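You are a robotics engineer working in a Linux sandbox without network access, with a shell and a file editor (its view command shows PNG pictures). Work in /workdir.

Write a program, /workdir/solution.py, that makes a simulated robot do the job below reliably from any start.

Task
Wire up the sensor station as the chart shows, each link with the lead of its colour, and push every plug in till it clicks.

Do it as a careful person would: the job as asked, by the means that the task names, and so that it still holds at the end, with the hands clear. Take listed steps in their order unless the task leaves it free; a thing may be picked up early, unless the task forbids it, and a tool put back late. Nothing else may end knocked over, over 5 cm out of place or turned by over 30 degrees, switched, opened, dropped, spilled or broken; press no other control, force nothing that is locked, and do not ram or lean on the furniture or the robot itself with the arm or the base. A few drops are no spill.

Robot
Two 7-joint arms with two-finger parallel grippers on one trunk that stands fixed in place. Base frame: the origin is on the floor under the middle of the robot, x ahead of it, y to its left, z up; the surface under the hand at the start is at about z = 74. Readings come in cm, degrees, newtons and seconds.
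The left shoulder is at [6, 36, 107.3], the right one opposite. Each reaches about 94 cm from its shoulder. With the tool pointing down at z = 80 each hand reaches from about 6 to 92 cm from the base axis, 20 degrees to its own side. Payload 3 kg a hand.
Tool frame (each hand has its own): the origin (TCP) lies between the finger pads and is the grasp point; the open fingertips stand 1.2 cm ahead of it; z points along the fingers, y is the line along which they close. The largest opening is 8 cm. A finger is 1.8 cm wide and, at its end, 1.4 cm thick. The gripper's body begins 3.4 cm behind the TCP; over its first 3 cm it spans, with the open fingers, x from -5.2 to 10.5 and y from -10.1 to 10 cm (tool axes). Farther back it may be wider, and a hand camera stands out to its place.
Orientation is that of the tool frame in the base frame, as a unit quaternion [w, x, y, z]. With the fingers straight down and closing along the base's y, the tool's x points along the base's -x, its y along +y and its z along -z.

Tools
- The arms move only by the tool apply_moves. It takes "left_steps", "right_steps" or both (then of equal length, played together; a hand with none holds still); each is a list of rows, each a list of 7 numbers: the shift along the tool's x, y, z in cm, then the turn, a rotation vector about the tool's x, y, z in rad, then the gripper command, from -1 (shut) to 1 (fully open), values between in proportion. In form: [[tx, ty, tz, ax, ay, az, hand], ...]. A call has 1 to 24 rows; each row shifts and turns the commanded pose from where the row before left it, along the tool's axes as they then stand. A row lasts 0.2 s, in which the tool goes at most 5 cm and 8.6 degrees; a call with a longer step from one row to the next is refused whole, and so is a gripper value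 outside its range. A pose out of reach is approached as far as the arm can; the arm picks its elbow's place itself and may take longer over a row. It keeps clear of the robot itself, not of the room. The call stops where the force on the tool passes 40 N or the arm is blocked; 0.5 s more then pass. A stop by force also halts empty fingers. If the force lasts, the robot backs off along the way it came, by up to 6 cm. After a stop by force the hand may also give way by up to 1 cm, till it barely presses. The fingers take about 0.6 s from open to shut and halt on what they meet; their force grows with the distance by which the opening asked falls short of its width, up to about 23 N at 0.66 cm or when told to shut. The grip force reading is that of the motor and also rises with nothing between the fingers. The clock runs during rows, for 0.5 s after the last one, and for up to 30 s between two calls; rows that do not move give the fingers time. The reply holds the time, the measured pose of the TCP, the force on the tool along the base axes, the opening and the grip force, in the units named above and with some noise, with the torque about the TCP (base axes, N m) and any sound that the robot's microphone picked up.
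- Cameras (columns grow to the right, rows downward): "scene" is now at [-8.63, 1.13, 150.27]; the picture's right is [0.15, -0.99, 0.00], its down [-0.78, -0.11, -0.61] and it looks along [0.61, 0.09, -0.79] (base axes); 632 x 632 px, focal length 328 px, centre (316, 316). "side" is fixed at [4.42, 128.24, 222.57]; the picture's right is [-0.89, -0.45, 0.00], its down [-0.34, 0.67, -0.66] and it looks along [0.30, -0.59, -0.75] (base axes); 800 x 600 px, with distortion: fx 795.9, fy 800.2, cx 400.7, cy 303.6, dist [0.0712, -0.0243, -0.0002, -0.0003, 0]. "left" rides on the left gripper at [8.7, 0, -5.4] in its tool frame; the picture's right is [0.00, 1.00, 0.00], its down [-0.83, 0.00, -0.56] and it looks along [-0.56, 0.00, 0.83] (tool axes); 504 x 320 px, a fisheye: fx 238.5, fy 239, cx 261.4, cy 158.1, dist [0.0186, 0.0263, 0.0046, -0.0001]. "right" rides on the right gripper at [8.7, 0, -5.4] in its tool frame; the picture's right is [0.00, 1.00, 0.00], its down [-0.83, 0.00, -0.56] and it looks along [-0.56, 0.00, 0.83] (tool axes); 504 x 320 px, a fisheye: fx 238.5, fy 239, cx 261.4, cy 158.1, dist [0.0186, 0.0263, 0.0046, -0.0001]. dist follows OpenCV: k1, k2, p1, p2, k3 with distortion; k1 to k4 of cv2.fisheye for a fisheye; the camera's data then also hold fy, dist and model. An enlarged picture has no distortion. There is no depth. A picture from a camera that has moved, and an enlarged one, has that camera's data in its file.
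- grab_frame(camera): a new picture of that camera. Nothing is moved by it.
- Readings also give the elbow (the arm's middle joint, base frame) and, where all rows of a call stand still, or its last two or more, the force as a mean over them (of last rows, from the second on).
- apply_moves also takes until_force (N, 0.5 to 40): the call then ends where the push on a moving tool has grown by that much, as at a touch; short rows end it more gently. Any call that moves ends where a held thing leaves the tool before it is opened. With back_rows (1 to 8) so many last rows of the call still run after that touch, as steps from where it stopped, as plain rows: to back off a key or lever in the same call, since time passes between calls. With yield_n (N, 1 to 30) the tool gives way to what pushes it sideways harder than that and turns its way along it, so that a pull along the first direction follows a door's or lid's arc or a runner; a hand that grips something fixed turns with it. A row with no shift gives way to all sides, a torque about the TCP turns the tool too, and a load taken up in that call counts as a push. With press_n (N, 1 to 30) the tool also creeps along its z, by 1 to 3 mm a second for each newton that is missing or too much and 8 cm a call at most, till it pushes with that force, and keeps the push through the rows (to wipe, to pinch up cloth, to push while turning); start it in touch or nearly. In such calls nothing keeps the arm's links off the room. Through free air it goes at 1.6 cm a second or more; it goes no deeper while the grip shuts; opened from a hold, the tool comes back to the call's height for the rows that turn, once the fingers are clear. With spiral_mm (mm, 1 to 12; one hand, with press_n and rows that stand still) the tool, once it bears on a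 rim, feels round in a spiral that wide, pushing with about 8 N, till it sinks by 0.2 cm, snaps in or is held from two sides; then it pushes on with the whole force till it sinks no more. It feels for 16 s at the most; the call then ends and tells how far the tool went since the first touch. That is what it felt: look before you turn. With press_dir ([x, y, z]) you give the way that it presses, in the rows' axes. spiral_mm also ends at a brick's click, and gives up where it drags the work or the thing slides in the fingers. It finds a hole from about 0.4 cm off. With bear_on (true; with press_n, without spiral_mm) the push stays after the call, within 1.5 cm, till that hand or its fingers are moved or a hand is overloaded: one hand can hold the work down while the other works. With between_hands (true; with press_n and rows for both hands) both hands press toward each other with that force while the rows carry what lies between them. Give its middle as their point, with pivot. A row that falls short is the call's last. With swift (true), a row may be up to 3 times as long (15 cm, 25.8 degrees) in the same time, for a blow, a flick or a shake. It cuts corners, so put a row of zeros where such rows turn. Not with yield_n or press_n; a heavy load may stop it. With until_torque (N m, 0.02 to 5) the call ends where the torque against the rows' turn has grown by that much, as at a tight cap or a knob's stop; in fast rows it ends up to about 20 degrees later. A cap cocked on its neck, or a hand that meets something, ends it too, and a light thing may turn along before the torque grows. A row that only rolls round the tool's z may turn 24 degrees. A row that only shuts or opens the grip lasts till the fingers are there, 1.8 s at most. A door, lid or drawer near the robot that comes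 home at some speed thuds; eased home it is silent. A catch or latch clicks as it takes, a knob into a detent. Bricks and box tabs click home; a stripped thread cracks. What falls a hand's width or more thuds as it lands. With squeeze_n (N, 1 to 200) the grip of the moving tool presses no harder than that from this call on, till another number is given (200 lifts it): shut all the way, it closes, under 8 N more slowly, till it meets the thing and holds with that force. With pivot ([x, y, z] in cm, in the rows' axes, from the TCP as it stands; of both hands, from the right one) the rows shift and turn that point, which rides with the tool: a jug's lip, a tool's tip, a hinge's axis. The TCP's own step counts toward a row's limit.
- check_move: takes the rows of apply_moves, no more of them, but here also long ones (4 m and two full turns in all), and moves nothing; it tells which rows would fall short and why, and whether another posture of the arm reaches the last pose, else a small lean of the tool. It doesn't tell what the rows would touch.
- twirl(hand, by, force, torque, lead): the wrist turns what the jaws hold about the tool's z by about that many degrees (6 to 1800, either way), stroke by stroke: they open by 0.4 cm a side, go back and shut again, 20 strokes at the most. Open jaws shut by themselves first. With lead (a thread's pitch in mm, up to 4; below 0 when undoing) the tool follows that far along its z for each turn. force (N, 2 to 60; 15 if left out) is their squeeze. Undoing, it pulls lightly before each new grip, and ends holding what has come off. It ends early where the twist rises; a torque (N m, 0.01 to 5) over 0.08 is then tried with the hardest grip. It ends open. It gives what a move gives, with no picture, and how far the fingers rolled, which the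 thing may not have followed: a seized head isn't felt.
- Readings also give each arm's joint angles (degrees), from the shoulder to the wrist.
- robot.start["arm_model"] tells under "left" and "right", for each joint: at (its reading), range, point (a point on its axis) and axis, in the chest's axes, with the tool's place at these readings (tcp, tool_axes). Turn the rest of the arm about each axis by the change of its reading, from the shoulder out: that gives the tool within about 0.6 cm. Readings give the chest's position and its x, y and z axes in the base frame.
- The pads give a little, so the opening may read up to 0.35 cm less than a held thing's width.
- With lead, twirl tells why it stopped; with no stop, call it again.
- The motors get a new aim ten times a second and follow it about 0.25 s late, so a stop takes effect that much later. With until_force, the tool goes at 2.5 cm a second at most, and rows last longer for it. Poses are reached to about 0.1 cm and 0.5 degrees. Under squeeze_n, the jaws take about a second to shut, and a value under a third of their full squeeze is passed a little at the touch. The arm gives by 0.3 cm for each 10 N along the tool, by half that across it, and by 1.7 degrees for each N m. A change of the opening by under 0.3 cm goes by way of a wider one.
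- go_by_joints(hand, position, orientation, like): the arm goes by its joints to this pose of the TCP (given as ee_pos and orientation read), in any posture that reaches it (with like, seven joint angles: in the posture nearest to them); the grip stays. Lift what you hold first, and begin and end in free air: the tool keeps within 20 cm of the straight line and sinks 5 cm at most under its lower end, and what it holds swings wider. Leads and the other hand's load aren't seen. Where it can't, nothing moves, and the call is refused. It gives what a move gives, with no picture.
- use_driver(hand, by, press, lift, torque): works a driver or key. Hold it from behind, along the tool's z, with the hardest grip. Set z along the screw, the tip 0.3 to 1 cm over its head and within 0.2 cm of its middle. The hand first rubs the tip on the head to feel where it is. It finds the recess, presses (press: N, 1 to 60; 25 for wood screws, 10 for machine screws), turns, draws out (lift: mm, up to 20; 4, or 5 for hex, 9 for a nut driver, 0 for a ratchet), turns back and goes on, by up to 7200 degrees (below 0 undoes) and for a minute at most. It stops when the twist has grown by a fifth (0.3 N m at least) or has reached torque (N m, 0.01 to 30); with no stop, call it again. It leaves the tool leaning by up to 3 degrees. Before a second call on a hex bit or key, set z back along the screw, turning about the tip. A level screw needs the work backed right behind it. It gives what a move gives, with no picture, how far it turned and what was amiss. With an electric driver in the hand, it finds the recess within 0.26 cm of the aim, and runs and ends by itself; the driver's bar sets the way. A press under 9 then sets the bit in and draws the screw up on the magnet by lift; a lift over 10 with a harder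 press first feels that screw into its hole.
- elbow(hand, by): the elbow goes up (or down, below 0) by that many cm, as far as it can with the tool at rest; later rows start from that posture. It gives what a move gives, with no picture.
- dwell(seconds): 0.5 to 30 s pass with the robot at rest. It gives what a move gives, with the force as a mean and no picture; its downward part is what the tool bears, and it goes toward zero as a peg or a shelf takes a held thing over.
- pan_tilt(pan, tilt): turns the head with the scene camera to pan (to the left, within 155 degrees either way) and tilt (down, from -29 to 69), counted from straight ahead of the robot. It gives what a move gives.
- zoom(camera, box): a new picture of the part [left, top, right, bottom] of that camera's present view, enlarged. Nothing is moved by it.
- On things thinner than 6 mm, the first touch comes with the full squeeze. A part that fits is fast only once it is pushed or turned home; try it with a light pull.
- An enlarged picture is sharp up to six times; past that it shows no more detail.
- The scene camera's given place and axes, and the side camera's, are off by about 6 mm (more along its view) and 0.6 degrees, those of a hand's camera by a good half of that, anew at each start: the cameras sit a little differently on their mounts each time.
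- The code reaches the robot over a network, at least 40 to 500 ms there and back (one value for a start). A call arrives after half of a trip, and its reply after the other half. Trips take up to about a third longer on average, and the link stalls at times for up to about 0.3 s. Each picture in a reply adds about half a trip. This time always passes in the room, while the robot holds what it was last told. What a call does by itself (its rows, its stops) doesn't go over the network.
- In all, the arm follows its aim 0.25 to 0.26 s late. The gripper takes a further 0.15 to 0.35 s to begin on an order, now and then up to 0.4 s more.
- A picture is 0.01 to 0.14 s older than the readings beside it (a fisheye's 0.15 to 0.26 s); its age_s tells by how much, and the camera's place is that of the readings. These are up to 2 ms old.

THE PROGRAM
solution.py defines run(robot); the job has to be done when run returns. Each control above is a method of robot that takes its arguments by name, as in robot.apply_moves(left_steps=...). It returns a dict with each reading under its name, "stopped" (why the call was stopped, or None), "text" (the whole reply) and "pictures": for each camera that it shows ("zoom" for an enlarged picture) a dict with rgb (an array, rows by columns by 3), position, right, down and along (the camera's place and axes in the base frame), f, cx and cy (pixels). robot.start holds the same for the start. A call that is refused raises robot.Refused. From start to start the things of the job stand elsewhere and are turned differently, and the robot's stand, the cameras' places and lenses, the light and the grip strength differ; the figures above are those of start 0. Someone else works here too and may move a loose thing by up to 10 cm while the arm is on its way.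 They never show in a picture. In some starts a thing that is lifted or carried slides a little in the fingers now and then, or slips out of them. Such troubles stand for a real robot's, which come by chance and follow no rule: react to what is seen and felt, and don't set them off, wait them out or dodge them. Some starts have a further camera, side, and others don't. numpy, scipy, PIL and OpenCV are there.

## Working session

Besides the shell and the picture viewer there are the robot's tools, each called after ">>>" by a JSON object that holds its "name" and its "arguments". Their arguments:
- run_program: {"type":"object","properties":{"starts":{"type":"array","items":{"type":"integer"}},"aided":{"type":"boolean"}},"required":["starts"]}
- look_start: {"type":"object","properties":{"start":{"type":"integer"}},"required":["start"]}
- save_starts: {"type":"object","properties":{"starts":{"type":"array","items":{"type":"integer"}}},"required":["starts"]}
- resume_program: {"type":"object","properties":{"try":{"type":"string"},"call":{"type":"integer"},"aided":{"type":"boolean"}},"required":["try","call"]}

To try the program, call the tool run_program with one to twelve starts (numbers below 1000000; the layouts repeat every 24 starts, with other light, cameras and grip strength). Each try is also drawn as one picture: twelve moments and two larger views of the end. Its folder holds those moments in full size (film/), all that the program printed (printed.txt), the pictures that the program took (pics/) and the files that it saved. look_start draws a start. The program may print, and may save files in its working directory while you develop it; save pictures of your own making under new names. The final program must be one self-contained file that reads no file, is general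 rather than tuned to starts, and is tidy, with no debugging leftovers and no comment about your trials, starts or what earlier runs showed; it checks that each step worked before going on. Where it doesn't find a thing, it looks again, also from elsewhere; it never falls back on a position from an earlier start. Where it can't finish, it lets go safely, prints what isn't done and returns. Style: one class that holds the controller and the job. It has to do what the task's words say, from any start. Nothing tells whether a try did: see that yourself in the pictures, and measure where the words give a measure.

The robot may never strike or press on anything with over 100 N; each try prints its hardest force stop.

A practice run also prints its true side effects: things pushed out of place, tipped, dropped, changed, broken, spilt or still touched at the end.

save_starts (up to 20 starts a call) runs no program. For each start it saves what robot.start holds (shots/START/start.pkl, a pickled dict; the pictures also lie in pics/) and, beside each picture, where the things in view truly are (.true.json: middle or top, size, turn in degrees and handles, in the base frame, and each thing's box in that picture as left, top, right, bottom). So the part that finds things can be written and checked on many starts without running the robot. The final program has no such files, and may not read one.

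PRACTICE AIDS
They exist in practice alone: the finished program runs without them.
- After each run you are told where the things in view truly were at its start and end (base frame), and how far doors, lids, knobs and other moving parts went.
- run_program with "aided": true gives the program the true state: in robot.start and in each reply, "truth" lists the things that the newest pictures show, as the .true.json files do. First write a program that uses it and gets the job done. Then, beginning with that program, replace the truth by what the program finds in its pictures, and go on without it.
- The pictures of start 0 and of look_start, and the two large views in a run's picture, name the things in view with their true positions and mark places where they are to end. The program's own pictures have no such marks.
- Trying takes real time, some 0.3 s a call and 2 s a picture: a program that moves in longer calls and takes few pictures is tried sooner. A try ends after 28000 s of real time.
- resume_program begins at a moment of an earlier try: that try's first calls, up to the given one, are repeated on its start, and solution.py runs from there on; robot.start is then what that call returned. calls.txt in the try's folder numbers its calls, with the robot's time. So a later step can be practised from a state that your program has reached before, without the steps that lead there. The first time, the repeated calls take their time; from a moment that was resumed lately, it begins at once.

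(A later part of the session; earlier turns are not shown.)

```bash
cd /workdir && cat src/f_plan.py src/h_job.py src/final_run.py
```

```text
    # ---------------------------------------------------------------- planning

    @staticmethod
    def box_points(low, high):
        """Points on the faces of a box."""
        lines = [np.linspace(a, b, int(np.ceil((b - a) / 2.4)) + 1) for a, b in zip(low, high)]
        points = np.stack(np.meshgrid(*lines), -1).reshape(-1, 3)
        return points[((points == low) | (points == high)).any(1)]

    def clearance(self, place, yaw, tilt):
        """How far the hand at these stances stays from the station and the plugs in it."""
        axes = (self.frame.T @ self.tool_axes(yaw, tilt)).swapaxes(-1, -2)
        points = (self.local(place)[..., None, :] + self.hand_points @ axes).astype(np.float32)
        points = np.ascontiguousarray(np.moveaxis(points, -1, 0))
        plugs = [self.local(self.sockets[i]) + [[-7.0, -0.6, -4.0], [0.0, 0.6, 0.6]] for i in self.plugged]
        gaps = [np.max([np.maximum(a - x, x - b) for a, b, x in zip(low, high, points)], 0).min(-1)
                for low, high in np.float32([*self.solids, *plugs])]
        return np.min(gaps, 0)

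    def margin(self, hand, *stance):
        """What stances have to spare in reach and clearance; below 0 where they can't be taken."""
        return np.minimum(self.spare_reach(hand, *stance), self.clearance(*stance) - LEEWAY)

    def way_clearance(self, *stances):
        """The least clearance on the straight way through the stances."""
        shares = np.linspace(0, 1, 9)
        return min(self.clearance(*(a + np.multiply.outer(shares, b - a) for a, b in zip(start, end))).min()
                   for start, end in zip(stances, stances[1:]))

    def outside(self, places):
        """How far places lie before or beside the station."""
        local = self.local(places)
        return np.maximum(-local[..., 0], np.abs(local[..., 1]) - self.solids[2, 1, 1])

    def cover(self, view, image, place, yaw, inner, outer):
        """The most that the map shows on two strips beside a grasp, where the fingers go."""
        axes = self.tool_axes(yaw, 0.0)
        across = np.linspace(inner + 0 * yaw, outer, 7, axis=-1)
        strips = place[..., None, :] + np.concatenate([across, -across], -1)[..., None] * axes[..., None, :, 1]
        points = strips[..., None, :] + np.linspace(-1.1, 1.0, 6)[:, None] * axes[..., None, None, :, 0]
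        return self.sample(cv2.blur(image, (3, 3)), self.cells(view, points)).max((-2, -1))

    def girth(self, view, place, yaw, radius):
        """Half the width that a rod of this radius has in the top view, with its blur."""
        sight = view["eye"] - place
        slant = np.sum(sight * self.heading(yaw + 90.0), -1) / sight[..., 2]
        return np.hypot(1.0, slant) * (radius + 0.25 + 0.0025 * np.linalg.norm(sight, axis=-1))

    def low_stance(self, place, yaw, tilt):
        return place * [1, 1, 0] + (self.bench + TOUCH) * UP, yaw, tilt

    def plug_stance(self, place, yaw):
        return self.low_stance(place + PLUG_HOLD * self.heading(yaw), yaw, PLUG_TILT)

    def cable_stance(self, place, yaw, tilt):
        return self.low_stance(place - 0.012 * np.asarray(tilt)[..., None] * self.heading(yaw), yaw, tilt)

    def plug_cover(self, view, place, yaw):
        return self.cover(view, view["things"], place + PLUG_HOLD * self.heading(yaw), yaw,
                          self.girth(view, place, yaw, PLUG_R + 0.1), PLUG_GAP / 2 + FINGER + 0.1)

    def open_sockets(self, index):
        return [i for i in self.links[index]["sockets"] if i not in self.plugged]

    def anchors(self, index):
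        """The places of the sockets that already hold the lead."""
        return [self.sockets[i] for i in self.links[index]["sockets"] if i in self.plugged]

    def plug_margins(self, index, place, yaw):
        """For each hand, what it has to spare in taking a plug from there to its socket."""
        stance = self.plug_stance(place, yaw)
        sockets = self.sockets[self.open_sockets(index)] + (PLUG_HOLD - FRONT) * self.inward
        spare = [np.minimum(self.spare_reach(hand, *stance),
                            4.0 * self.spare_reach(hand, sockets, self.facing, PLUG_TILT).min()) for hand in HANDS]
        return np.minimum(spare, np.minimum(self.clearance(*stance) - LEEWAY, self.inland(place) - 1.0) + 0.01 * np.array(spare))

    def missed(self, places):
        """How many tries have failed close to these places."""
        return sum((np.linalg.norm((places - miss)[..., :2], axis=-1) < 1.6 for miss in self.misses), 0)

    def own_hand(self, index):
        """The hand on the side of the lead's sockets."""
        return "left" if self.local(self.sockets[self.links[index]["sockets"]])[:, 1].sum() > 0 else "right"

    def hand_for(self, view, index, plug):
        """The hand that can take the plug where it lies, or None."""
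        margins = self.plug_margins(index, *plug[:2])
        if margins.max() <= 0 or self.plug_cover(view, *plug[:2]) > 0.6 or self.missed(plug[0]) >= 2:
            return None
        own = self.own_hand(index)
        return own if margins[HANDS.index(own)] > 0 else HANDS[margins.argmax()]

    def landing_scores(self, view, index, places):
        """How well a plug of that lead would lie at these places: clear of other things, the station and the edges."""
        own = cv2.dilate(view["leads"][index], np.ones((51, 51), np.uint8))
        things = np.maximum(view["things"] * (own < 0.5), self.other_leads(view, index))
        room = cv2.distanceTransform((cv2.blur(things, (3, 3)) < 0.6).astype(np.uint8), cv2.DIST_L2, 3) * MAP_STEP
        return (np.minimum(self.sample(room, self.cells(view, places), 7.0), 7.0) + np.minimum(self.outside(places), 17.0)
                + np.minimum(self.inland(places - 10.0 * self.inward), 12.0) + np.minimum(self.inland(places), 16.0))

    def hanging_stance(self, landing, drop, yaw, tilt):
        """From where a plug that hangs this far under the hand comes down on a landing place."""
        outward = np.sign(self.local(landing)[..., 1:2]) * self.across
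        return landing + drop * (UP + 0.11 * self.inward + 0.09 * outward) + 3.5 * UP, yaw, max(tilt, drop - 6.0)

    def first_socket(self, view, index, hand):
        """Which socket to begin a lead with and where to hang it on the way, as (score, socket, stance)."""
        sockets, angles, lengths = (x.ravel() for x in np.meshgrid(
            self.open_sockets(index), np.arange(66.0, 115.0, 4.0), (26.0, 29.0, 32.0)))
        landings = (self.sockets[sockets] - SOCKET_RISE * UP
                    + lengths[:, None] * self.heading(self.facing + SIDE[hand] * angles))
        tops, yaw, tilt = self.hanging_stance(landings, HANG, self.facing, PLUG_TILT)
        scores = (self.landing_scores(view, index, landings) + 0.4 * lengths
                  + 3.0 * np.minimum(self.spare_reach(hand, tops, yaw, tilt), 1.0))
        return scores.max(), int(sockets[scores.argmax()]), (tops[scores.argmax()], yaw, tilt)

    def cable_grasps(self, view, index, traces, costs):
        """The ways to take hold of the traced cable, as (cost, hand, stance, trace, point on it), the best first."""
        others, grasps = self.other_leads(view, index), []
        for number, (trace, cost) in enumerate(zip(traces, costs)):
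            points, skews, backs, tilts, spreads = (x.ravel() for x in np.meshgrid(
                np.arange(1, len(trace) - 1), np.arange(-48.0, 49.0, 16.0), (0.0, 180.0), (3.0, 15.0, 28.0), (0, 1.2)))
            if not len(points):
                continue
            places = trace[points]
            yaws = self.wrap(self.bearing(trace[points + 1] - trace[points - 1]) + skews + backs)
            slant = np.radians(np.abs(skews))
            inner = spreads + 1.1 * np.tan(slant) + self.girth(view, places, yaws, CABLE_R + 0.1) / np.cos(slant)
            outer = spreads + np.maximum(CABLE_GAP / 2, 0.9 * np.tan(slant) + 0.6 / np.cos(slant)) + FINGER + 0.1
            cover = np.maximum(self.cover(view, view["things"], places, yaws, inner, outer),
                               self.cover(view, others, places, yaws, 0.0, inner))
            usable = (cover < 0.6) & (inner < 2.8) & (self.inland(places) > 3.0)
            usable &= self.sample(view["leads"][index], self.cells(view, places)) > 0.4
            total = (cost[points] + (skews / 16.0) ** 2 + tilts / 10.0 + np.abs(yaws) / 60.0 + 20.0 * spreads
                     + 8.0 * self.missed(places))[usable]
            stances = self.cable_stance(places[usable], yaws[usable], tilts[usable])
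            for hand in HANDS if usable.any() else ():
                margins = self.margin(hand, *stances)
                grasps += [(total[k] - 2.0 * min(margins[k], 2.0), hand, tuple(x[k] for x in stances), number,
                            points[usable][k]) for k in np.flatnonzero(margins > 0)]
        return sorted(grasps, key=lambda grasp: grasp[0])

    def close_grasp(self, view, index, hand, planned):
        """The best grasp of the cable near the planned one in a close view, as (stance, gap), or None."""
        dx, dy, turns, gaps = (x.ravel() for x in np.meshgrid(
            *[np.arange(-3.0, 3.1, 0.25)] * 2, np.arange(-30.0, 31.0, 10.0), (CABLE_GAP, 2.8, 3.6, 4.6, 5.6)))
        places, yaws = planned[0] + np.c_[dx, dy, 0 * dx] - (TOUCH - CABLE_R) * UP, planned[1] + turns
        lines = np.linspace(0.3 - gaps / 2, gaps / 2 - 0.3, 15, axis=-1)[..., None] * self.heading(yaws + 90.0)[:, None]
        held = [self.sample(view["leads"][index], self.cells(view, lines + (places + along * self.heading(yaws))[:, None]))
                for along in (-0.6, 0.6)]
        usable = np.min(np.max(held, -1), 0) > 0.5
        costs = np.hypot(dx, dy) + np.abs(turns) / 30.0 + 2.0 * gaps
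        places, yaws, gaps, costs = (x[usable] for x in (places, yaws, gaps, costs))
        if not usable.any():
            return None
        inner, outer = gaps / 2 - 0.1, gaps / 2 + FINGER + 0.1
        usable = np.maximum(self.cover(view, view["things"], places, yaws, inner, outer),
                            self.cover(view, self.other_leads(view, index, True), places, yaws, 0.0, inner)) < 0.6
        costs += (3.0 * self.cover(view, view["things"], places, yaws, inner - 0.3, outer + 0.3)
                  + 5.0 * self.cover(view, self.other_leads(view, index), places, yaws, 0.0, inner))
        for k in np.flatnonzero(usable)[np.argsort(costs[usable])]:
            stance = self.cable_stance(places[k], yaws[k], planned[2])
            if self.margin(hand, *stance) > -0.2:
                return stance, gaps[k]
        return None

    def plan_lay(self, view, index, hand, stance, near, ahead):
        """How to lay a lead out, held this far from a tip that lies ahead of the hand or not: (score, top, end)."""
        drop = max(near, LEAD_LENGTH - near) - 2.0
        u, v, angles, shares = (x.ravel() for x in np.meshgrid(
            np.arange(-10.0, 16.0, 2.5), np.arange(-57.5, 58.0, 2.5), np.arange(10.0, 91.0, 20.0), (0.55, 0.72)))
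        landings = self.world(np.c_[u, v, 0 * u + self.bench])
        yaws = self.facing + np.sign(v) * (0.0 if ahead else 75.0)
        lays = (shares[:, None] * drop + 4.0) * self.heading(self.facing + np.sign(v) * angles)
        ends = landings - lays + (TOUCH + 2.0) * UP
        tops, _, tilt = self.hanging_stance(landings, drop, yaws, stance[2])
        reach = np.minimum(self.spare_reach(hand, tops, yaws, tilt), self.spare_reach(hand, ends, yaws, stance[2]))
        scores = (self.landing_scores(view, index, landings) + np.minimum(self.inland(ends), 14.0)
                  - 0.03 * np.linalg.norm(ends - stance[0], axis=-1) - 2.5 * (not ahead) + near * (shares - 0.72))
        usable = np.flatnonzero((reach > 1.0) & (self.outside(ends) > 8.0) & (self.inland(ends) > 5.0))
        for k in usable[np.argsort(-scores[usable])][:60]:
            top, end = (tops[k], yaws[k], tilt), (ends[k], yaws[k], stance[2])
            if self.way_clearance(self.raised(stance, tops[k, 2] - stance[0][2]), top, end,
                                  self.low_stance(*end)) >= LEEWAY:
                return scores[k], top, end
        return None

    def plan_relay(self, view, index, traces, plugs):
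        """How to take a loose lead by its cable and lay a plug of it in the open: (hand, stance, top, end), or None."""
        tails = [self.trace(view, index, place + TAIL * self.heading(yaw), yaw + 180.0) for place, yaw, _ in plugs]
        nears = ([PLUG_LENGTH + np.arange(len(trace)) for trace in tails]
                 + [np.full(len(trace), LEAD_LENGTH / 2) for trace in traces])
        doubts = [0.0] * len(tails) + [8.0] * len(traces)
        traces, wanted = tails + traces, 8.0 + 4.0 * (self.relaid.count(index) % 4)
        bulk = cv2.GaussianBlur(view["leads"][index], (0, 0), 0.8 / MAP_STEP)
        bulks = [self.sample(bulk, self.cells(view, trace)) for trace in traces]
        costs = [doubt + 0.7 * np.abs(near - wanted) + 25.0 * np.maximum(bulk / (np.median(bulk) + 0.02) - 1.2, 0)
                 for doubt, near, bulk in zip(doubts, nears, bulks)]
        plans, tried = [], []
        for cost, hand, stance, number, point in self.cable_grasps(view, index, traces, costs):
            if any(hand == other and np.linalg.norm(stance[0] - place) < 4.0 and abs(stance[1] - yaw) < 90.0
                   for other, (place, yaw, _) in tried):
                continue
            tried.append((hand, stance))
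            near, onward = nears[number][point], traces[number][point - 1] - traces[number][point + 1]
            ahead = (onward @ self.heading(stance[1]) > 0) == (near <= LEAD_LENGTH / 2)
            if lay := self.plan_lay(view, index, hand, stance, near, ahead):
                plans.append((cost - lay[0], hand, stance, *lay[1:]))
            if plans and len(tried) >= 4 or len(tried) == 10:
                break
        return min(plans, key=lambda plan: plan[0])[1:] if plans else None

    # ----------------------------------------------------------------- the job

    def precedence(self, view, index, traces):
        """A begun lead goes first, then one on top, one in the way, one with room to be laid; a stubborn one waits."""
        buried = self.buried(view, index, traces)
        in_the_way = any((np.abs(self.local(trace)[:, :2] + [12.0, 0.0]) < [12.0, self.solids[0, 1, 1]]).all(-1).any()
                         for trace in traces)
        return (self.relaid.count(index) // 3, len(self.open_sockets(index)), buried * (buried > 0.25), not in_the_way,
                -self.first_socket(view, index, self.own_hand(index))[0])

    def step(self, view):
        """Plugs in one plug, or lays one out in the open; False if the view offers neither."""
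        traces = {index: self.loose_traces(view, index) for index in range(len(self.links)) if self.open_sockets(index)}
        for index in sorted(traces, key=lambda index: self.precedence(view, index, traces[index])):
            plugs = self.find_plugs(view, index)[:len(self.open_sockets(index))]
            for plug in sorted(plugs, key=lambda plug: (self.missed(plug[0]), -self.outside(plug[0]))):
                if hand := self.hand_for(view, index, plug):
                    self.plug_in(view, index, hand, plug)
                    return True
            if self.anchors(index):
                self.begin_anew(view, index, bool(plugs))
                return True
            if plan := self.plan_relay(view, index, traces[index], plugs):
                self.relay(index, *plan)
                return True
        return False

    def review(self, view):
        """Strikes off the sockets that the view shows without their plug."""
        for index, link in enumerate(self.links):
            for socket in link["sockets"]:
                if socket in self.plugged | self.doubtful and not self.holds_lead(view, index, socket):
                    self.doubtful -= self.plugged if socket in self.plugged else {socket}
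                    self.plugged.discard(socket)

    def wire(self):
        """Looks and takes one step after another till every plug has clicked and is seen in its socket."""
        self.survey(self.read_station())
        idle = 0
        for _ in range(MOST_STEPS):
            view = self.look()
            self.review(view)
            if self.doubtful:
                self.push_home(min(self.doubtful))
            elif len(self.plugged) == len(self.sockets):
                return
            elif not (self.step(view) or any(self.step(other) for other in self.looks_from_hands())):
                self.misses.clear()
                idle += 1
                if idle == 2:
                    raise RuntimeError("there is no way to take hold of the remaining leads")
        raise RuntimeError("the plugs would not go in")

    def work(self):
        """Does the job, or says what is left of it; either way the hands end empty and clear."""
        try:
            self.wire()
            print("The station is wired as the chart shows; every plug has clicked.")
        except (RuntimeError, self.robot.Refused) as trouble:
            left = [row for row, link in enumerate(self.links, 1) if not self.plugged.issuperset(link["sockets"])]
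            print(f"Not done: {trouble}. Links of the chart not wired, counted from the top: {left or 'all'}.")
        finally:
            for hand in HANDS:
                if self.gap[hand] == 0.0:
                    self.put_down(hand)
            self.park()


def run(robot):
    Wiring(robot).work()
```

```bash
cd /workdir && cat src/g_hands.py
```

```text
    # ------------------------------------------------------- handling the leads

    @staticmethod
    def raised(stance, by):
        return stance[0] + by * UP, *stance[1:]

    def grasp(self, hand, stance):
        """Lowers the open fingers till they touch the bench and shuts them; False if they land on something."""
        above = self.raised(stance, 2.2)
        if self.move(hand, above) or not self.settle(hand, above):
            return False
        self.shift(hand, -1.7 * UP, step=0.45, until_force=4.0) or self.shift(hand, -1.1 * UP, step=0.12, until_force=3.0)
        off = self.pose(hand)[0] - stance[0]
        if off[2] > 0.35 or np.linalg.norm(off[:2]) > 0.45:
            return False
        self.shift(hand, 0.08 * UP)
        self.set_gap(hand, 0.0)
        return True

    def let_go(self, hand, gap):
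        """Opens the fingers and lifts them clear."""
        self.set_gap(hand, gap)
        self.shift(hand, HOVER * UP, step=2.5)

    def put_down(self, hand, gap=PLUG_GAP):
        """Lowers what the hand holds to the bench, clear of the station, and lets go of it."""
        u, v, z = self.local(self.pose(hand)[0])
        if self.gap[hand] == 0.0 and self.width(hand) > 0.1:
            if abs(v) < self.solids[2, 1, 1] + 3.0 and -11.0 < u < 8.0 and z > self.bench + TOUCH + 1.0:
                self.shift(hand, -(u + 11.0) * self.inward, step=2.0)
            self.shift(hand, -max(z - self.bench - TOUCH - 0.1, 0.1) * UP, step=0.5, until_force=4.0)
        self.let_go(hand, max(gap, PLUG_GAP))

    def hover(self, hand, stance, gap, target):
        """Takes the hand over a grasp and looks at it."""
        self.gap[hand] = gap
        self.travel(hand, self.raised(stance, HOVER), rest=2)
        return self.look_down(hand, target, 5.5)

    def hang_and_lay(self, hand, top, end, via=None):
        """Lifts the held lead clear of the bench, over the place via, and lays it down between top and end."""
        start = self.stance(hand)
        rise, outward = top[0][2] - start[0][2], np.sign(self.local(start[0])[1]) * self.across
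        if via is None:
            via = self.drawn_in(start[0] - 0.1 * rise * self.heading(start[1]), 14.0)
        for wide in (0.0, 4.0, 8.0):
            middle = np.r_[via[:2], start[0][2] + 0.55 * rise] + wide * outward
            overs = np.linspace(np.r_[middle[:2], top[0][2]], top[0], 11)
            over = overs[np.argmax(np.r_[self.spare_reach(hand, overs[:-1], *top[1:]) > 1.0, True])]
            lift = [self.raised(start, HOVER), (middle, *start[1:]), (over, *top[1:])]
            if self.way_clearance(*lift, top) >= LEEWAY:
                break
        if self.move(hand, *lift, step=2.0, until_force=5.0):
            self.misses.append(start[0])
            if self.width(hand) > 0.1:    # the lead is caught somewhere
                self.move(hand, lift[0], step=2.5)
            return False
        return not (self.move(hand, top, step=1.2, rest=12)
                    or self.move(hand, self.raised(top, -5.0), end, step=3.5, rest=3))

    def relay(self, index, hand, planned, top, end):
        """Takes the cable near the planned stance and lays the lead out anew."""
        self.relaid.append(index)
        self.misses.append(planned[0])
        view = self.hover(hand, planned, CABLE_GAP, planned[0] - (TOUCH - CABLE_R) * UP)
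        found = self.close_grasp(view, index, hand, planned)
        if found is None:
            return
        stance, gap = found
        self.gap[hand] = gap
        if self.grasp(hand, stance) and self.width(hand) > 0.1:
            self.hang_and_lay(hand, top, end)
        self.put_down(hand, gap)

    def holds_plug(self, hand):
        return 2 * PLUG_R - 0.4 < self.width(hand) < 2 * PLUG_R + 0.15

    def pick(self, index, hand, plug):
        """Takes the plug from the bench, after a close look at it."""
        for _ in range(3):
            view = self.hover(hand, self.plug_stance(*plug[:2]), PLUG_GAP, plug[0])
            found = [other for other in self.find_plugs(view, index) if np.linalg.norm(other[0] - plug[0]) < 2.5]
            if not found:
                return False
            expected, plug = plug, min(found, key=lambda other: np.linalg.norm(other[0] - plug[0]))
            if self.margin(hand, *self.plug_stance(*plug[:2])) < -0.3:
                return False
            if np.linalg.norm(plug[0] - expected[0]) < 1.0 and abs(self.wrap(plug[1] - expected[1])) < 8.0:
                break
        if self.plug_cover(view, *plug[:2]) > 0.8:
            self.misses.append(plug[0])
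            return False
        if self.grasp(hand, self.plug_stance(*plug[:2])) and self.holds_plug(hand):
            return True
        self.let_go(hand, PLUG_GAP)
        return False

    def before(self, socket):
        """The stance before a socket in which the held plug is looked at."""
        return self.sockets[socket] - STAND_OFF * self.inward - 0.6 * UP, self.facing, PLUG_TILT

    def carry(self, hand, socket, anchor):
        """Takes the second plug round the station's corner to a place before the socket, with its cable held up."""
        start, end = self.stance(hand), self.before(socket)
        u, v, _ = self.local(start[0])
        height = np.sqrt(np.clip((HANG - 13.0) ** 2 - np.sum((start[0] - anchor) ** 2), HOVER ** 2, 18.0 ** 2))
        z = start[0][2] + height
        for wide in (0.0, 4.0, 8.0):
            way = [self.raised(start, height), (np.r_[end[0][:2], z] - 9.0 * self.inward, *end[1:])]
            if u > -STAND_OFF:
                way.insert(1, (self.world([-STAND_OFF, v + np.sign(v) * wide, z]), *end[1:]))
            if self.way_clearance(*way) >= LEEWAY:
                break
        return not self.move(hand, *way, end, step=2.0, rest=2)

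    def held_plug(self, hand):
        """The held plug's tip in the tool's axes and its pitch: as seen, or else as it was taken."""
        place, axes = self.pose(hand)
        level = axes @ self.tool_axes(0.0, PLUG_TILT).T    # along, across and above a plug held as it was taken
        usual = place + level @ [SHOULDER - PLUG_HOLD, 0.0, PLUG_R - TOUCH - 0.08]
        picture = self.zoom(hand, usual + self.corners([1.5, 0, 0], 2.2, 1.4, 1.2) @ level.T)
        image = cv2.GaussianBlur(np.log(picture["rgb"].astype(np.float32) + 20.0), (0, 0), 1.5)

        def rim(middles, radii, angles):
            """The colours just inside and just outside arcs round the middles; angles count from the top."""
            outward = np.outer(np.sin(np.radians(angles)), level[:, 1]) + np.outer(np.cos(np.radians(angles)), level[:, 2])
            return [self.sample(image, self.project(picture, middles[:, None] + np.multiply.outer(radii + side, outward)))
                    for side in (-0.035, 0.035)]

        def strength(step):
            return np.mean(np.maximum(step, 0) / (np.abs(step) + 0.2), -1)

        def edge(inside, outside):
            return strength(np.linalg.norm(outside - inside, axis=-1))

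        def colour_ends(inside, outside):
            return strength(np.ptp(inside, axis=-1) - np.ptp(outside, axis=-1))

        across, above, size = (x.ravel() for x in np.meshgrid(
            np.arange(-0.21, 0.22, 0.03), np.arange(-1.0, 1.01, 0.025), np.arange(0.91, 1.1, 0.03)))
        rears = usual + np.outer(across, level[:, 1]) + np.outer(above, level[:, 2])
        fit = (1.0 - 0.2 * np.abs(above)) * (1.0 - 2.0 * np.abs(size - 1.0))
        for side in (-1, 1):
            fit *= edge(*rim(rears, 0.73 * size, side * np.arange(85.0, 141.0, 5.0)))
        fit *= edge(*rim(rears - 0.2 * level[:, 0], 0.52 * size, np.arange(-70.0, 71.0, 10.0))) ** 0.5
        rear, size = rears[fit.argmax()], size[fit.argmax()]
        pitches = np.arange(-25.0, 25.1, 0.5)
        ways = np.outer(np.cos(np.radians(pitches)), level[:, 0]) + np.outer(np.sin(np.radians(pitches)), level[:, 2])
        sleeve, front = (rim(rear + (along - SHOULDER) * ways, radius * size, np.arange(-45.0, 46.0, 5.0))
                         for along, radius in ((SLEEVE, 0.74), (FRONT, 0.72)))
        own = self.sample(image, self.project(picture, rear + 0.5 * level[:, 2]))
        own -= own.mean()
        stain = np.clip(np.minimum(sleeve[1] @ own, front[1] @ own) / (own @ own + 0.05), 0, 1).mean(-1)
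        lean = colour_ends(*sleeve) + np.maximum(edge(*front) - 2.0 * colour_ends(*front), 0) - stain
        best = np.argmax(lean * (1.0 - 0.015 * np.abs(pitches)))
        if fit.max() < 0.08 or lean[best] < 0.25:
            rear, best = usual, np.argmin(np.abs(pitches))
        return (rear + (TIP - SHOULDER) * ways[best] - place) @ axes * [1, 0, 1], pitches[best]

    def press(self, hand, force, **options):
        """Pushes into the sockets; True if a plug clicks home."""
        mark = len(self.sounds)
        self.play(hand, [np.zeros(6)] * 3, press_n=force, press_dir=list(self.inward @ self.pose(hand)[1]), **options)
        return self.heard("snap", mark)

    def insert(self, hand, socket):
        """Pushes the held plug into the socket till it clicks; False if it has to be taken anew."""
        for attempt, sweep in enumerate((0.0, 2.0, -1.5)):    # a sweep takes a cable away from the socket
            tip, pitch = self.held_plug(hand)
            tilt = np.clip(PLUG_TILT - pitch * (abs(pitch) > 3.0), 5.0, 29.0)
            if not self.holds_plug(hand) or abs(PLUG_TILT - pitch - tilt) > 4.0:
                return False
            short = 0.45 if sweep else 0.7
            ready = self.sockets[socket] - self.tool_axes(self.facing, tilt) @ tip - short * self.inward
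            way = (ready + sweep * UP - 1.5 * self.inward, ready + sweep * UP, ready)
            if self.move(hand, *((place, self.facing, tilt) for place in way), step=1.0):
                return False
            self.settle(hand, (ready, self.facing, tilt), 0.06)
            self.doubtful.add(socket)
            if self.press(hand, 15.0, spiral_mm=5.0 + 1.5 * attempt):
                return True
            if (self.pose(hand)[0] - ready) @ self.inward > short + 0.3 and self.press(hand, 20.0):
                return True
            self.shift(hand, -3.5 * self.inward, step=1.0)
            self.move(hand, self.before(socket), rest=2)
            if not self.holds_plug(hand):
                return False
            self.doubtful.discard(socket)
        return False

    def leave_in(self, hand, socket):
        """Lets go of a plug that is home."""
        self.plugged.add(socket)
        self.doubtful.discard(socket)
        self.set_gap(hand, PLUG_GAP + 0.4)
        self.shift(hand, HOVER * UP - 2.0 * self.inward, step=2.0)

    def plug_in(self, view, index, hand, plug):
        """Takes a plug from the bench to one of its sockets."""
        if not self.pick(index, hand, plug):
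            self.misses.append(plug[0])
            return
        if self.anchors(index):
            socket = self.open_sockets(index)[0]
            there = self.carry(hand, socket, self.anchors(index)[0])
        else:
            _, socket, top = self.first_socket(view, index, hand)
            there = self.hang_and_lay(hand, top, self.before(socket))
        if there and self.insert(hand, socket):
            self.leave_in(hand, socket)
        else:
            self.put_down(hand)

    def take_hold(self, hand, socket):
        """Shuts the fingers on a plug that stands in its socket; False if there is none."""
        place = self.sockets[socket] + (PLUG_HOLD - FRONT - 0.15) * self.inward + (TOUCH + 0.08 - PLUG_R) * UP
        stance = (place, self.facing, PLUG_TILT)
        self.gap[hand] = PLUG_GAP + 0.4
        self.travel(hand, self.raised(stance, HOVER))
        self.move(hand, stance, step=0.5, until_force=4.0)
        self.set_gap(hand, 0.0)
        if self.holds_plug(hand):
            return True
        self.plugged.discard(socket)
        self.doubtful.discard(socket)
        self.let_go(hand, PLUG_GAP + 0.4)
        return False

    def push_home(self, socket):
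        """Makes sure that a plug is all the way in."""
        hand = max(HANDS, key=lambda hand: self.spare_reach(hand, *self.before(socket)))
        if self.take_hold(hand, socket):
            if self.press(hand, 18.0):
                self.doubtful -= self.plugged
            self.leave_in(hand, socket)

    def begin_anew(self, view, index, on_bench):
        """Draws a lead's one plug out, lays the other end in a better place and plugs it in again."""
        hand, (socket,) = self.own_hand(index), self.plugged.intersection(self.links[index]["sockets"])
        self.relaid.append(index)
        if not self.take_hold(hand, socket):
            return
        self.shift(hand, -1.5 * self.inward, step=0.25)
        self.plugged.discard(socket)
        self.doubtful = {socket}
        self.move(hand, self.before(socket), step=1.0)
        if self.holds_plug(hand):
            self.doubtful.discard(socket)
            place = self.pose(hand)[0]
            _, socket, top = self.first_socket(view, index, hand)
            past_edge = place - (self.inland(place) + 2.0) * self.inward
            if not self.hang_and_lay(hand, top, self.before(socket), 0.3 * place + 0.7 * top[0] if on_bench else past_edge):
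                self.move(hand, self.before(socket), step=2.0)
        if self.holds_plug(hand) and self.insert(hand, socket):
            self.leave_in(hand, socket)
        else:
            self.put_down(hand)
```

```bash
cd /workdir && cat src/e_leads.py; cat tmp/seq.py; cat src/dev_job.py src/dev_rec.py
```

```text
    # ------------------------------------------------------- finding the leads

    @staticmethod
    def tint(rgb):
        """The colour without its brightness."""
        logs = np.log(rgb + 8.0)
        return logs[..., [0, 2]] - logs[..., 1:2]

    @staticmethod
    def likeness(tints, wanted):
        """How far tints, counted from the bench's, agree with the wanted one, from 0 to 1."""
        ratio = (tints[..., 0] + 1j * tints[..., 1]) / complex(*wanted)
        off = np.abs(np.angle(ratio, deg=True))
        return (np.clip(ratio.real / 0.75, 0, 1) * np.clip((29.0 - off) / 14.0, 0, 1)).astype(np.float32)

    @staticmethod
    def cells(view, points):
        """Where the top view shows the points."""
        eye, corner = view["eye"], view["corner"]
        flat = eye + (points - eye) * ((corner[2] - eye[2]) / (points[..., 2:] - eye[2]))
        return (flat - corner)[..., :2] / MAP_STEP + 0.5

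    def inland(self, points):
        """How far points lie inside the bench's edge."""
        return -(points[..., :2] @ self.edges[:, :2].T + self.edges[:, 2]).max(-1)

    def drawn_in(self, place, by):
        """The place, brought at least this far inside the bench's edge."""
        for *normal, offset in self.edges:
            place = place - max(place[:2] @ normal + offset + by, 0.0) * np.r_[normal, 0.0]
        return place

    def outline_bench(self, grid, colours, seen):
        """Keeps the bench's edges and the leads' tints as they stand out from its own."""
        middle = seen & (np.abs(self.local(grid)[..., 0]) < 15.0)
        tints, light = self.tint(colours), colours.sum(-1)
        self.bench_tint = np.median(tints[middle], 0)
        top = seen & (np.linalg.norm(tints - self.bench_tint, axis=-1) < 0.12) & (light > 0.8 * np.median(light[middle]))
        top = cv2.morphologyEx(top.astype(np.uint8), cv2.MORPH_OPEN, np.ones((15, 15), np.uint8))
        _, parts, sizes, _ = cv2.connectedComponentsWithStats(top)
        top = (top > 0) & (sizes[parts, cv2.CC_STAT_AREA] * MAP_STEP ** 2 > 300.0)
        self.edges = ConvexHull(grid[::5, ::5][top[::5, ::5], :2]).equations
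        for link in self.links:
            link["tint"] = self.tint(link["colour"]) - self.bench_tint

    def top_view(self, pictures, middle, half):
        """Maps of the bench from pictures taken at one place: each lead, bare metal, and anything at all."""
        corner = np.r_[middle[:2] - half, self.bench + CABLE_R]
        grid = self.plane(corner, np.eye(3)[0], np.eye(3)[1], 2 * np.asarray(half), MAP_STEP)
        view = {"corner": corner, "eye": pictures[0]["position"], "pictures": pictures}
        colours = self.colours_at(pictures, grid)
        seen = np.isfinite(colours[..., 0]).astype(np.uint8)
        for low, high in self.solids:
            box = self.world(self.corners((low + high) / 2, *((high - low) / 2 + 0.3)))
            box[:, 2] = np.minimum(box[:, 2], view["eye"][2] - 2.0)
            cv2.fillConvexPoly(seen, cv2.convexHull(self.cells(view, box).astype(np.int32)), 0)
        seen = (seen > 0) & ((grid - view["eye"]) @ pictures[0]["free side"] > 0)
        colours = np.nan_to_num(colours)
        if self.edges is None:
            self.outline_bench(grid, colours, seen)
        seen &= self.inland(grid[:, :, :2]) > 0.3
        tints = self.tint(colours)
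        own = np.median(tints[seen], 0) if seen.any() else np.ones(2)
        tints = (tints - own) * seen[..., None]
        view["leads"] = [self.likeness(tints, link["tint"]) for link in self.links]
        view["seen"] = seen.astype(np.float32)
        view["metal"] = self.likeness(tints, -0.7 * own)
        view["things"] = np.clip(np.linalg.norm(tints, axis=-1) / 0.4, 0, 1).astype(np.float32)
        return view

    def look(self):
        """A top view of the whole bench, from the head."""
        self.park()
        pictures = [self.zoom("scene", self.corners(self.world([2, v, self.bench]), 27, 23, 0)) for v in (-44, 0, 44)]
        return self.top_view(pictures, self.world([2, 0, 0]), (29.0, 68.0))

    def look_down(self, hand, middle, half):
        """A top view of a patch of the bench, from a hand."""
        return self.top_view([self.zoom(hand, self.corners(middle, half, half, 0))], middle, (1.5 * half,) * 2)

    def looks_from_hands(self):
        """Top views of the bench beside and before the station, one after another, from the hands."""
        for hand in HANDS:
            for u, v, yaw in ((12.0, 36.0, -50.0), (-6.0, 46.0, 0.0), (-10.0, 14.0, 0.0)):
                middle = self.world([u, v * SIDE[hand], self.bench])
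                self.travel(hand, self.aim(hand, middle, self.facing + yaw * SIDE[hand], 0.0, 36.0, 65.0), rest=2)
                yield self.look_down(hand, middle, 17.0)
            self.park()

    def holds_lead(self, view, index, socket):
        """Whether the head's view shows a plug of that lead in the socket."""
        place = self.sockets[socket]
        face = self.plane(place + 1.5 * (self.across + UP), -self.across, -UP, (3.0, 3.0), 0.05)
        hole = self.ring_match(self.colours_at(view["pictures"], face), 0.05)[24:37, 24:37].max()
        body = self.colours_at(view["pictures"], place + (PLUG_SPOTS["body"] - [FRONT, 0, 0]) @ self.frame.T)
        return hole < 0.75 and self.likeness(self.tint(body) - self.bench_tint, self.links[index]["tint"]).mean() > 0.25

    def other_leads(self, view, index, plugged=None):
        """The map of all leads but this one; with plugged, of those alone that are, or aren't, wired up."""
        return np.max([0 * view["metal"]] + [lead for other, lead in enumerate(view["leads"]) if other != index
                                             and plugged in (None, not self.open_sockets(other))], 0)

    def buried(self, view, index, traces):
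        """How much of a lead's traced cable lies under other loose leads."""
        others, total = self.other_leads(view, index, False), 0.0
        for trace in traces:
            cells = self.cells(view, np.linspace(trace[2:-3], trace[3:-2], 10, endpoint=False))
            total += 0.1 * np.maximum(self.sample(others, cells) - self.sample(view["leads"][index], cells), 0).sum()
        return total

    def plug_match(self, view, index, places, yaws):
        """How well the view agrees with a plug of that lead at each place and yaw, from 0 to 1."""
        axis = self.heading(yaws)
        side = self.unit(np.cross(axis, view["eye"] - places))
        frames = np.stack(np.broadcast_arrays(axis, side, np.cross(side, axis)), -2)
        lead, metal = view["leads"][index], view["metal"]

        def values(image, part):
            return self.sample(image, self.cells(view, places[..., None, :] + PLUG_SPOTS[part] @ frames))

        def clear(part):
            return (values(view["seen"], part) - np.maximum(values(lead, part), values(metal, part))).mean(-1)

        parts = [values(lead, "body").mean(-1), values(lead, "tail").mean(-1), values(metal, "metal").mean(-1),
                 clear("beside"), clear("ahead"), clear("behind")]
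        return np.prod([(0.05 + 0.95 * part) ** power for part, power in zip(parts, PLUG_WEIGHTS)], 0)

    def find_plugs(self, view, index):
        """The plugs of a lead that lie on the bench, as (place, yaw, match), the surest first."""
        thick = cv2.GaussianBlur(view["leads"][index], (0, 0), 0.4 / MAP_STEP)[::3, ::3]
        spots = np.argwhere(thick > 0.6)
        spots = spots[np.argsort(-thick[tuple(spots.T)])[:600], ::-1] * 3 * MAP_STEP
        if not len(spots):
            return []
        yaws = np.tile(np.arange(-180.0, 180.0, 12.0), (len(spots), 1))
        bodies = view["corner"] + np.c_[spots, np.zeros(len(spots))]
        bodies += (view["eye"] - bodies) * (PLUG_R - CABLE_R) / (view["eye"][2] - view["corner"][2])
        places = (bodies[:, None] + 0.5 * self.heading(yaws)).reshape(-1, 3)
        yaws = yaws.ravel()
        match = self.plug_match(view, index, places, yaws)
        nudges = np.indices((5, 5, 5)).reshape(3, -1).T - 2.0
        plugs = []
        while match.max() > 0.45 and len(plugs) < 6:
            place, yaw = places[match.argmax()], yaws[match.argmax()]
            match[np.linalg.norm(places - place, axis=-1) < 1.0] = 0
            for size in (0.2, 0.1, 0.05):
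                near, turned = place + size * nudges * [1, 1, 0], yaw + 20.0 * size * nudges[:, 2]
                fine = self.plug_match(view, index, near, turned)
                weight = np.maximum(fine - 0.98 * fine.max(), 0) + 1e-9
                place, yaw = np.average(near, 0, weight), np.average(turned, 0, weight)
            offsets = (places - place) @ self.tool_axes(yaw, 0.0)
            match[(np.abs(offsets[:, 0]) < 4.0) & (np.abs(offsets[:, 1]) < 1.1)] = 0
            plugs.append((place, self.wrap(yaw), fine.max()))
        plugs.sort(key=lambda plug: -plug[2])
        return [plug for k, plug in enumerate(plugs) if plug[2] > PLUG_SURE
                and all(np.linalg.norm(plug[0] - surer[0]) > 1.2 for surer in plugs[:k])]

    def trace(self, view, index, start, yaws):
        """Follows a lead's cable from a point on it, setting out along one of the yaws; a point to each cm."""
        ridge = cv2.GaussianBlur(view["leads"][index], (0, 0), 0.15 / MAP_STEP)
        yaws, turns = np.atleast_1d(yaws).astype(float), np.arange(-32.0, 33.0, 4.0)
        paths = np.tile(np.r_[start[:2], view["corner"][2]], (len(yaws), 1, 1))
        scores, best, best_score = np.zeros(len(yaws)), paths[0], 0.0
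        for _ in range(int(LEAD_LENGTH) - 5):
            yaws = yaws[:, None] + turns
            steps = paths[:, -1, None, None] + self.heading(yaws)[:, :, None] * np.array([[0.33], [0.67], [1.0]])
            gains = self.sample(ridge, self.cells(view, steps)).mean(-1) - 0.3 - (turns / 70.0) ** 2
            scores, ends, yaws = (scores[:, None] + gains).ravel(), steps[:, :, -1].reshape(-1, 3), yaws.ravel()
            order = np.argsort(-scores)[:1000]
            _, firsts = np.unique(np.round(np.c_[ends[order, :2] / 0.2, yaws[order] / 8.0]), axis=0, return_index=True)
            kept = order[np.sort(firsts)[:150]]
            paths = np.concatenate([paths[kept // len(turns)], ends[kept, None]], 1)
            scores, yaws = scores[kept], yaws[kept]
            if scores[0] > best_score:
                best, best_score = paths[0], scores[0]
            elif scores[0] < best_score - 1.5:
                break
        return best

    def loose_traces(self, view, index):
        """The stretches of a lead's cable that the view shows, the longest first."""
        lead = view["leads"][index]
        thin = cv2.GaussianBlur(lead, (0, 0), 0.2 / MAP_STEP) - cv2.GaussianBlur(lead, (0, 0), 0.6 / MAP_STEP)
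        seeds = self.peaks(thin, 0.15, 31)[:40, ::-1] * MAP_STEP + view["corner"][:2]
        traces = []
        while len(seeds) and len(traces) < 8:
            half = self.trace(view, index, seeds[0], np.arange(0, 360, 20))
            whole = self.trace(view, index, half[-1], self.bearing(half[-2] - half[-1])) if len(half) > 1 else half
            traces.append(whole)
            seeds = seeds[np.linalg.norm(seeds[:, None] - np.vstack([half, whole])[:, :2], axis=-1).min(1) > 1.0]
        return sorted((trace for trace in traces if len(trace) >= 7), key=len, reverse=True)
"""seq.py run:side:view,view...: tiles rectified scene views"""
import sys; sys.path[:0]=['src','tmp']
from rv import *
ims=[]
for a in sys.argv[1:]:
  r,side,ns=a.split(':'); run=glob.glob(f'runs/{r}*')[0]
  for n in map(int,ns.split(',')):
    w,v,pics,d=restore(run,n)
    g=w.plane(w.world([24,{'L':66,'R':8,'M':37}[side],74.2]),-w.across,-w.inward,(74,56),0.2)
    im=np.nan_to_num(w.colours_at(pics,g)).astype(np.uint8)[...,::-1].copy(); cv2.putText(im,f'{run[-2:]} v{n}',(4,16),0,.5,(0,255,255),1); ims.append(im)
while len(ims)%4: ims.append(ims[0]*0)
cv2.imwrite('tmp/a.png',np.vstack([np.hstack(ims[i:i+4]) for i in range(0,len(ims),4)]))
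USE_TRUTH=True
def F(x):
    if isinstance(x,(tuple,list)): return '('+' '.join(F(a) for a in x)+')'
    if isinstance(x,np.ndarray) and x.ndim: return '['+' '.join(f'{a:.1f}' for a in x.ravel())+']'
    if isinstance(x,(float,np.floating)) or isinstance(x,np.ndarray): return f'{float(x):.2f}'
    if isinstance(x,dict): return 'V'
    return str(x)
LOG=[]
def H(a): return [x for x in a if isinstance(x,str)][0]
def say(*a): LOG.append(' '.join(str(x) for x in a))
class Dev(Wiring):
    nheld=0; nview=0
    def t(s): return f"#{len(s.robot.log)-1} t{s.state['time']:.0f}"
    def zoom(s,c,p):
        x=super().zoom(c,p); s.lastpic=x; return x
    def call(s,control,**kw):
        r=super().call(control,**kw)
        if r.get('stopped') and 'until_force' not in kw and 'press_n' not in kw: say('   STOP',s.t(),r['stopped'][:100])
        if control=='go_by_joints': say('   joints',s.t(),r[kw['hand']+'_joint angles'],r[kw['hand']+'_ee_pos'],r['stopped'])
        for l in r['text'].splitlines():
            if l.startswith('heard'): say('   ',s.t(),l)
        return r
    def look(s):
        pickle.dump({k:v for k,v in vars(s).items() if k not in('robot','state','lastpic')},open(f'state{len(s.robot.log)-1}.pkl','wb')) if False else None
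        s.shots=[]; v=super().look(); return v
    def top_view(s,pictures,middle,half):
        s.nview+=1
        pickle.dump(dict(pictures=[{k:v for k,v in p.items() if k!='rgb'} for p in pictures],call=len(s.robot.log)-1,middle=middle,half=half,truth=s.robot.last.get('truth'),
            vars={k:v for k,v in vars(s).items() if k not in('robot','lastpic','lenses')}),open(f'view{s.nview:02d}.pkl','wb'))
        return super().top_view(pictures,middle,half)
    def truth_plug(s,pl):
        T=s.robot.last.get('truth')
        if not T: return None
        T=T['things'] if isinstance(T,dict) else T
        T=[x for x in T if x['name'].endswith('plug')]
        return min(T,key=lambda x:np.linalg.norm(np.array(x['centre'])-pl)) if T else None
    def held_plug(s,hand):
        out=super().held_plug(hand); pl,ax=s.pose(hand); tr=s.truth_plug(pl); s.nheld+=1
        pickle.dump(dict(picture={k:v for k,v in s.lastpic.items() if k!='rgb'},call=len(s.robot.log)-1,hand=hand,state={k:v for k,v in s.state.items() if k not in('pictures','truth')},truth=tr),open(f'held{s.nheld:02d}.pkl','wb'))
        lv=s.tool_axes(0.,PLUG_TILT)
        say('   held',s.nheld,np.round(lv@out[0],2),F(out[1:]),'true',tr and (np.round(lv@ax.T@(tr['centre']-pl),2),tr['tilt'],tr['yaw']))
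        return out
def logged(name,pre=True):
    def f(s,*a,**k):
        if pre: say(s.t(),f'v{s.nview}',name,F(a)[1:-1])
        r=getattr(Wiring,name)(s,*a,**k)
        if not pre: say('  ',s.t(),name,F(a[1:])[1:-1],'->',F(r),'at',F(s.stance(H(a))),'w',s.width(H(a)))
        return r
    setattr(Dev,name,f)
for n in('relay','begin_anew','plug_in','push_home','looks_from_hands'): logged(n)
for n in('grasp','press','put_down','hang_and_lay','carry'): logged(n,False)
def run(robot):
    r=Rec(robot); w=Dev(r); t0=time.time()
    try: w.work()
    except Exception as e:
        import traceback; say(traceback.format_exc()[-700:]); print('EXC',repr(e))
    finally:
        r.save(); open('steps.txt','w').write('\n'.join(LOG)+'\n')
        print('plugged',sorted(w.plugged),'drags',sum(' relay ' in l for l in LOG),'anew',sum(' begin_anew ' in l for l in LOG),'picks',sum(' plug_in ' in l for l in LOG),'presses',sum(' press ' in l for l in LOG),'t',w.state['time'],'real',int(time.time()-t0))

import pickle, time
np.set_printoptions(precision=2,suppress=True,linewidth=170)
class Rec:
    def __init__(s,r):
        s.r=r; s.start=r.start; s.Refused=r.Refused; s.log=[('start',{},s.strip(r.start))]; s.last=r.start
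    def strip(s,x):
        y=dict(x)
        if 'pictures' in y: y['pictures']={k:{a:b for a,b in v.items() if a!='rgb'} for k,v in x['pictures'].items()}
        return y
    def __getattr__(s,n):
        def f(**kw):
            x=getattr(s.r,n)(**kw); s.log.append((n,kw,s.strip(x))); s.last=x; return x
        return f
    def save(s): pickle.dump(s.log,open('log.pkl','wb'))
```

```bash
cd /workdir && ls runs/024_start115 runs/024_start115/film; sed -n 30,62p runs/024_start115/calls.txt | cut -c1-200; python3 tmp/seq.py 024_start115:L:1,3
```

```text
runs/024_start115:
calls.txt
film
film.png
held01.pkl
held02.pkl
held03.pkl
held04.pkl
held05.pkl
held06.pkl
log.pkl
pics
printed.txt
solution.py
steps.txt
view01.pkl
view02.pkl
view03.pkl
view04.pkl
view05.pkl
view06.pkl
view07.pkl
view08.pkl
view09.pkl
view10.pkl
view11.pkl
view12.pkl
view13.pkl
view14.pkl
view15.pkl
view16.pkl
view17.pkl
view18.pkl
view19.pkl
view20.pkl
view21.pkl
view22.pkl
view23.pkl
view24.pkl
view25.pkl
view26.pkl
view27.pkl
view28.pkl
view29.pkl
view30.pkl
view31.pkl
view32.pkl
view33.pkl
view34.pkl
view35.pkl
view36.pkl

runs/024_start115/film:
00_0s.png
01_19s.png
02_44s.png
03_75s.png
04_107s.png
05_158s.png
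06_215s.png
07_287s.png
08_375s.png
09_482s.png
10_616s.png
11_761s.png
30 46.8 s apply_moves
31 46.9 s zoom
32 51.0 s apply_moves
33 52.0 s zoom
34 52.1 s zoom
35 52.2 s zoom
36 64.6 s apply_moves
37 64.6 s zoom
38 67.1 s apply_moves
39 67.9 s apply_moves
40 68.7 s apply_moves
41 70.0 s apply_moves
42 71.9 s apply_moves
43 72.6 s apply_moves
44 75.3 s apply_moves
45 85.7 s apply_moves
46 88.0 s apply_moves
47 93.4 s apply_moves
48 95.2 s apply_moves
49 98.8 s apply_moves
50 100.6 s apply_moves
51 102.4 s apply_moves
52 103.5 s apply_moves
53 106.9 s apply_moves
54 111.7 s go_by_joints
55 111.8 s zoom
56 111.9 s zoom
57 112.0 s zoom
58 121.3 s apply_moves
59 121.4 s zoom
60 122.4 s apply_moves
61 123.2 s apply_moves
62 124.0 s apply_moves
```

```bash
cd /workdir && head -12 runs/024_start115/steps.txt | cut -c1-260; echo; grep -n -B1 -A8 "v23 relay" runs/024_start72/steps.txt | cut -c1-260; echo;  grep -n -A8 "v31 plug_in" runs/024_start40/steps.txt | cut -c1-260; echo; grep -n -A8 "v25 plug_in" runs/024_start75/steps.txt | cut -c1-260;  python3 tmp/seq.py 024_start115:L:1,3 024_start72:L:17,19,23,25 024_start40:R:27,29,31,33 024_start75:L:17,19,21,23,25,27
```

```text
#35 t51 v1 relay 1 left ([68.5 41.0 75.4] -82.91 28.00) ([82.1 59.8 104.0] 74.72 28.00) ([59.1 45.9 77.4] 74.72 28.00)
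   #44 t75 grasp ([68.7 41.1 75.4] -82.91 28.00) -> True at ([68.7 41.1 75.6] -83.12 28.39) w 0.28
   #49 t99 hang_and_lay ([82.1 59.8 104.0] 74.72 28.00) ([59.1 45.9 77.4] 74.72 28.00) -> True at ([59.3 46.2 77.6] 74.50 27.93) w 0.29
   #52 t104 put_down 2.00 -> None at ([59.1 46.0 83.1] 74.43 27.91) w 2.39
    #53 t104 heard: thud, thud, thud
   joints #54 t107 [-11.9, -45.0, -28.2, 149.8, -20.4, 72.5, -26.1] [29.96, 60.01, 110.07] None
#57 t112 v3 plug_in V 0 left ([68.7 56.3 74.8] 35.53 0.95)
   #66 t130 grasp ([68.0 55.8 75.4] 36.63 17.00) -> True at ([68.1 55.9 75.5] 36.56 17.24) w 1.35
   #71 t165 hang_and_lay ([83.6 61.9 128.5] -0.28 45.00) ([61.5 33.0 77.4] -0.28 17.00) -> True at ([61.1 32.8 77.6] -0.34 16.79) w 1.35
   held 1 [ 3.6   0.   -0.75] (0.00) true (array([ 0.95, -0.02, -0.83]), 90, 90.0)
    #77 t169 heard: snap
   #77 t174 press 15.00 -> True at ([66.5 33.0 78.8] -0.11 16.44) w 1.35

56-   #274 t774 press 15.00 -> True at ([66.7 2.2 78.8] -0.07 16.33) w 1.39
57:#280 t782 v23 relay 3 left ([53.1 33.4 75.4] -28.89 3.00) ([80.3 60.7 112.0] 0.06 28.50) ([58.0 35.4 77.4] 0.06 3.00)
58-   #288 t802 grasp ([52.3 32.4 75.4] -38.89 3.00) -> True at ([52.1 32.5 75.3] -38.43 2.87) w 0.24
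59-   STOP #290 t820 stopped in row 7 (left hand): the held thing left the tool; the commanded pose is now the measured o
60-   #290 t822 hang_and_lay ([80.3 60.7 112.0] 0.06 28.50) ([58.0 35.4 77.4] 0.06 3.00) -> False at ([67.5 40.2 111.9] 0.25 28.60) w 0.0
61-   #292 t826 put_down 2.00 -> None at ([67.5 40.2 119.4] 0.25 28.60) w 2.4
62-#296 t829 v25 looks_from_hands 
63-    #297 t829 heard: thud, thud, thud, thud
64-#313 t867 v32 looks_from_hands 

74:#342 t956 v31 plug_in V 2 right ([69.1 -29.4 74.7] 19.98 0.98)
75-    #345 t963 heard: thud, thud, thud
76-   #349 t971 grasp ([67.7 -29.6 75.4] 15.56 17.00) -> True at ([67.8 -29.6 75.5] 15.48 16.97) w 1.38
77-   #354 t1008 hang_and_lay ([87.7 -39.4 128.4] 0.08 45.00) ([61.6 -5.6 77.3] 0.08 17.00) -> True at ([61.2 -5.8 77.3] 0.21 16.91) w 1.36
78-   held 5 [ 3.6   0.   -0.71] (0.50) true (array([ 1.04, -0.04, -0.85]), 89, -90.0)
79-    #358 t1011 heard: snap
80-   #358 t1017 press 15.00 -> True at ([66.3 -5.5 78.8] 0.21 15.98) w 1.36
81-   joints #362 t1025 [-12.0, -44.8, -27.9, 149.8, -20.5, 72.5, -26.2] [30.03, -59.99, 110.03] None
82-#365 t1027 v33 plug_in V 2 right ([81.1 -30.0 74.7] -33.28 0.99)

50:#242 t696 v25 plug_in V 1 left ([70.4 55.4 74.8] 46.74 0.99)
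51-   #250 t714 grasp ([69.7 54.7 75.4] 46.42 17.00) -> True at ([69.7 54.7 75.5] 46.72 16.84) w 1.37
52-   #255 t751 hang_and_lay ([81.1 66.4 128.5] 0.06 45.00) ([61.4 30.4 77.4] 0.06 17.00) -> True at ([61.4 30.3 77.6] 0.34 16.44) w 1.34
53-   held 3 [ 3.6  0.  -0.6] (1.00) true (array([ 1.04, -0.01, -0.78]), 89, 90.0)
54-    #259 t755 heard: snap
55-   #259 t759 press 15.00 -> True at ([66.3 30.5 78.7] 0.34 16.32) w 1.35
56-   joints #263 t767 [-11.8, -44.7, -28.1, 149.6, -20.4, 72.7, -26.4] [30.01, 60.03, 110.01] None
57-    #263 t767 heard: thud, thud
58-#266 t772 v27 plug_in V 1 left ([63.7 50.3 74.8] -13.85 0.97)
```

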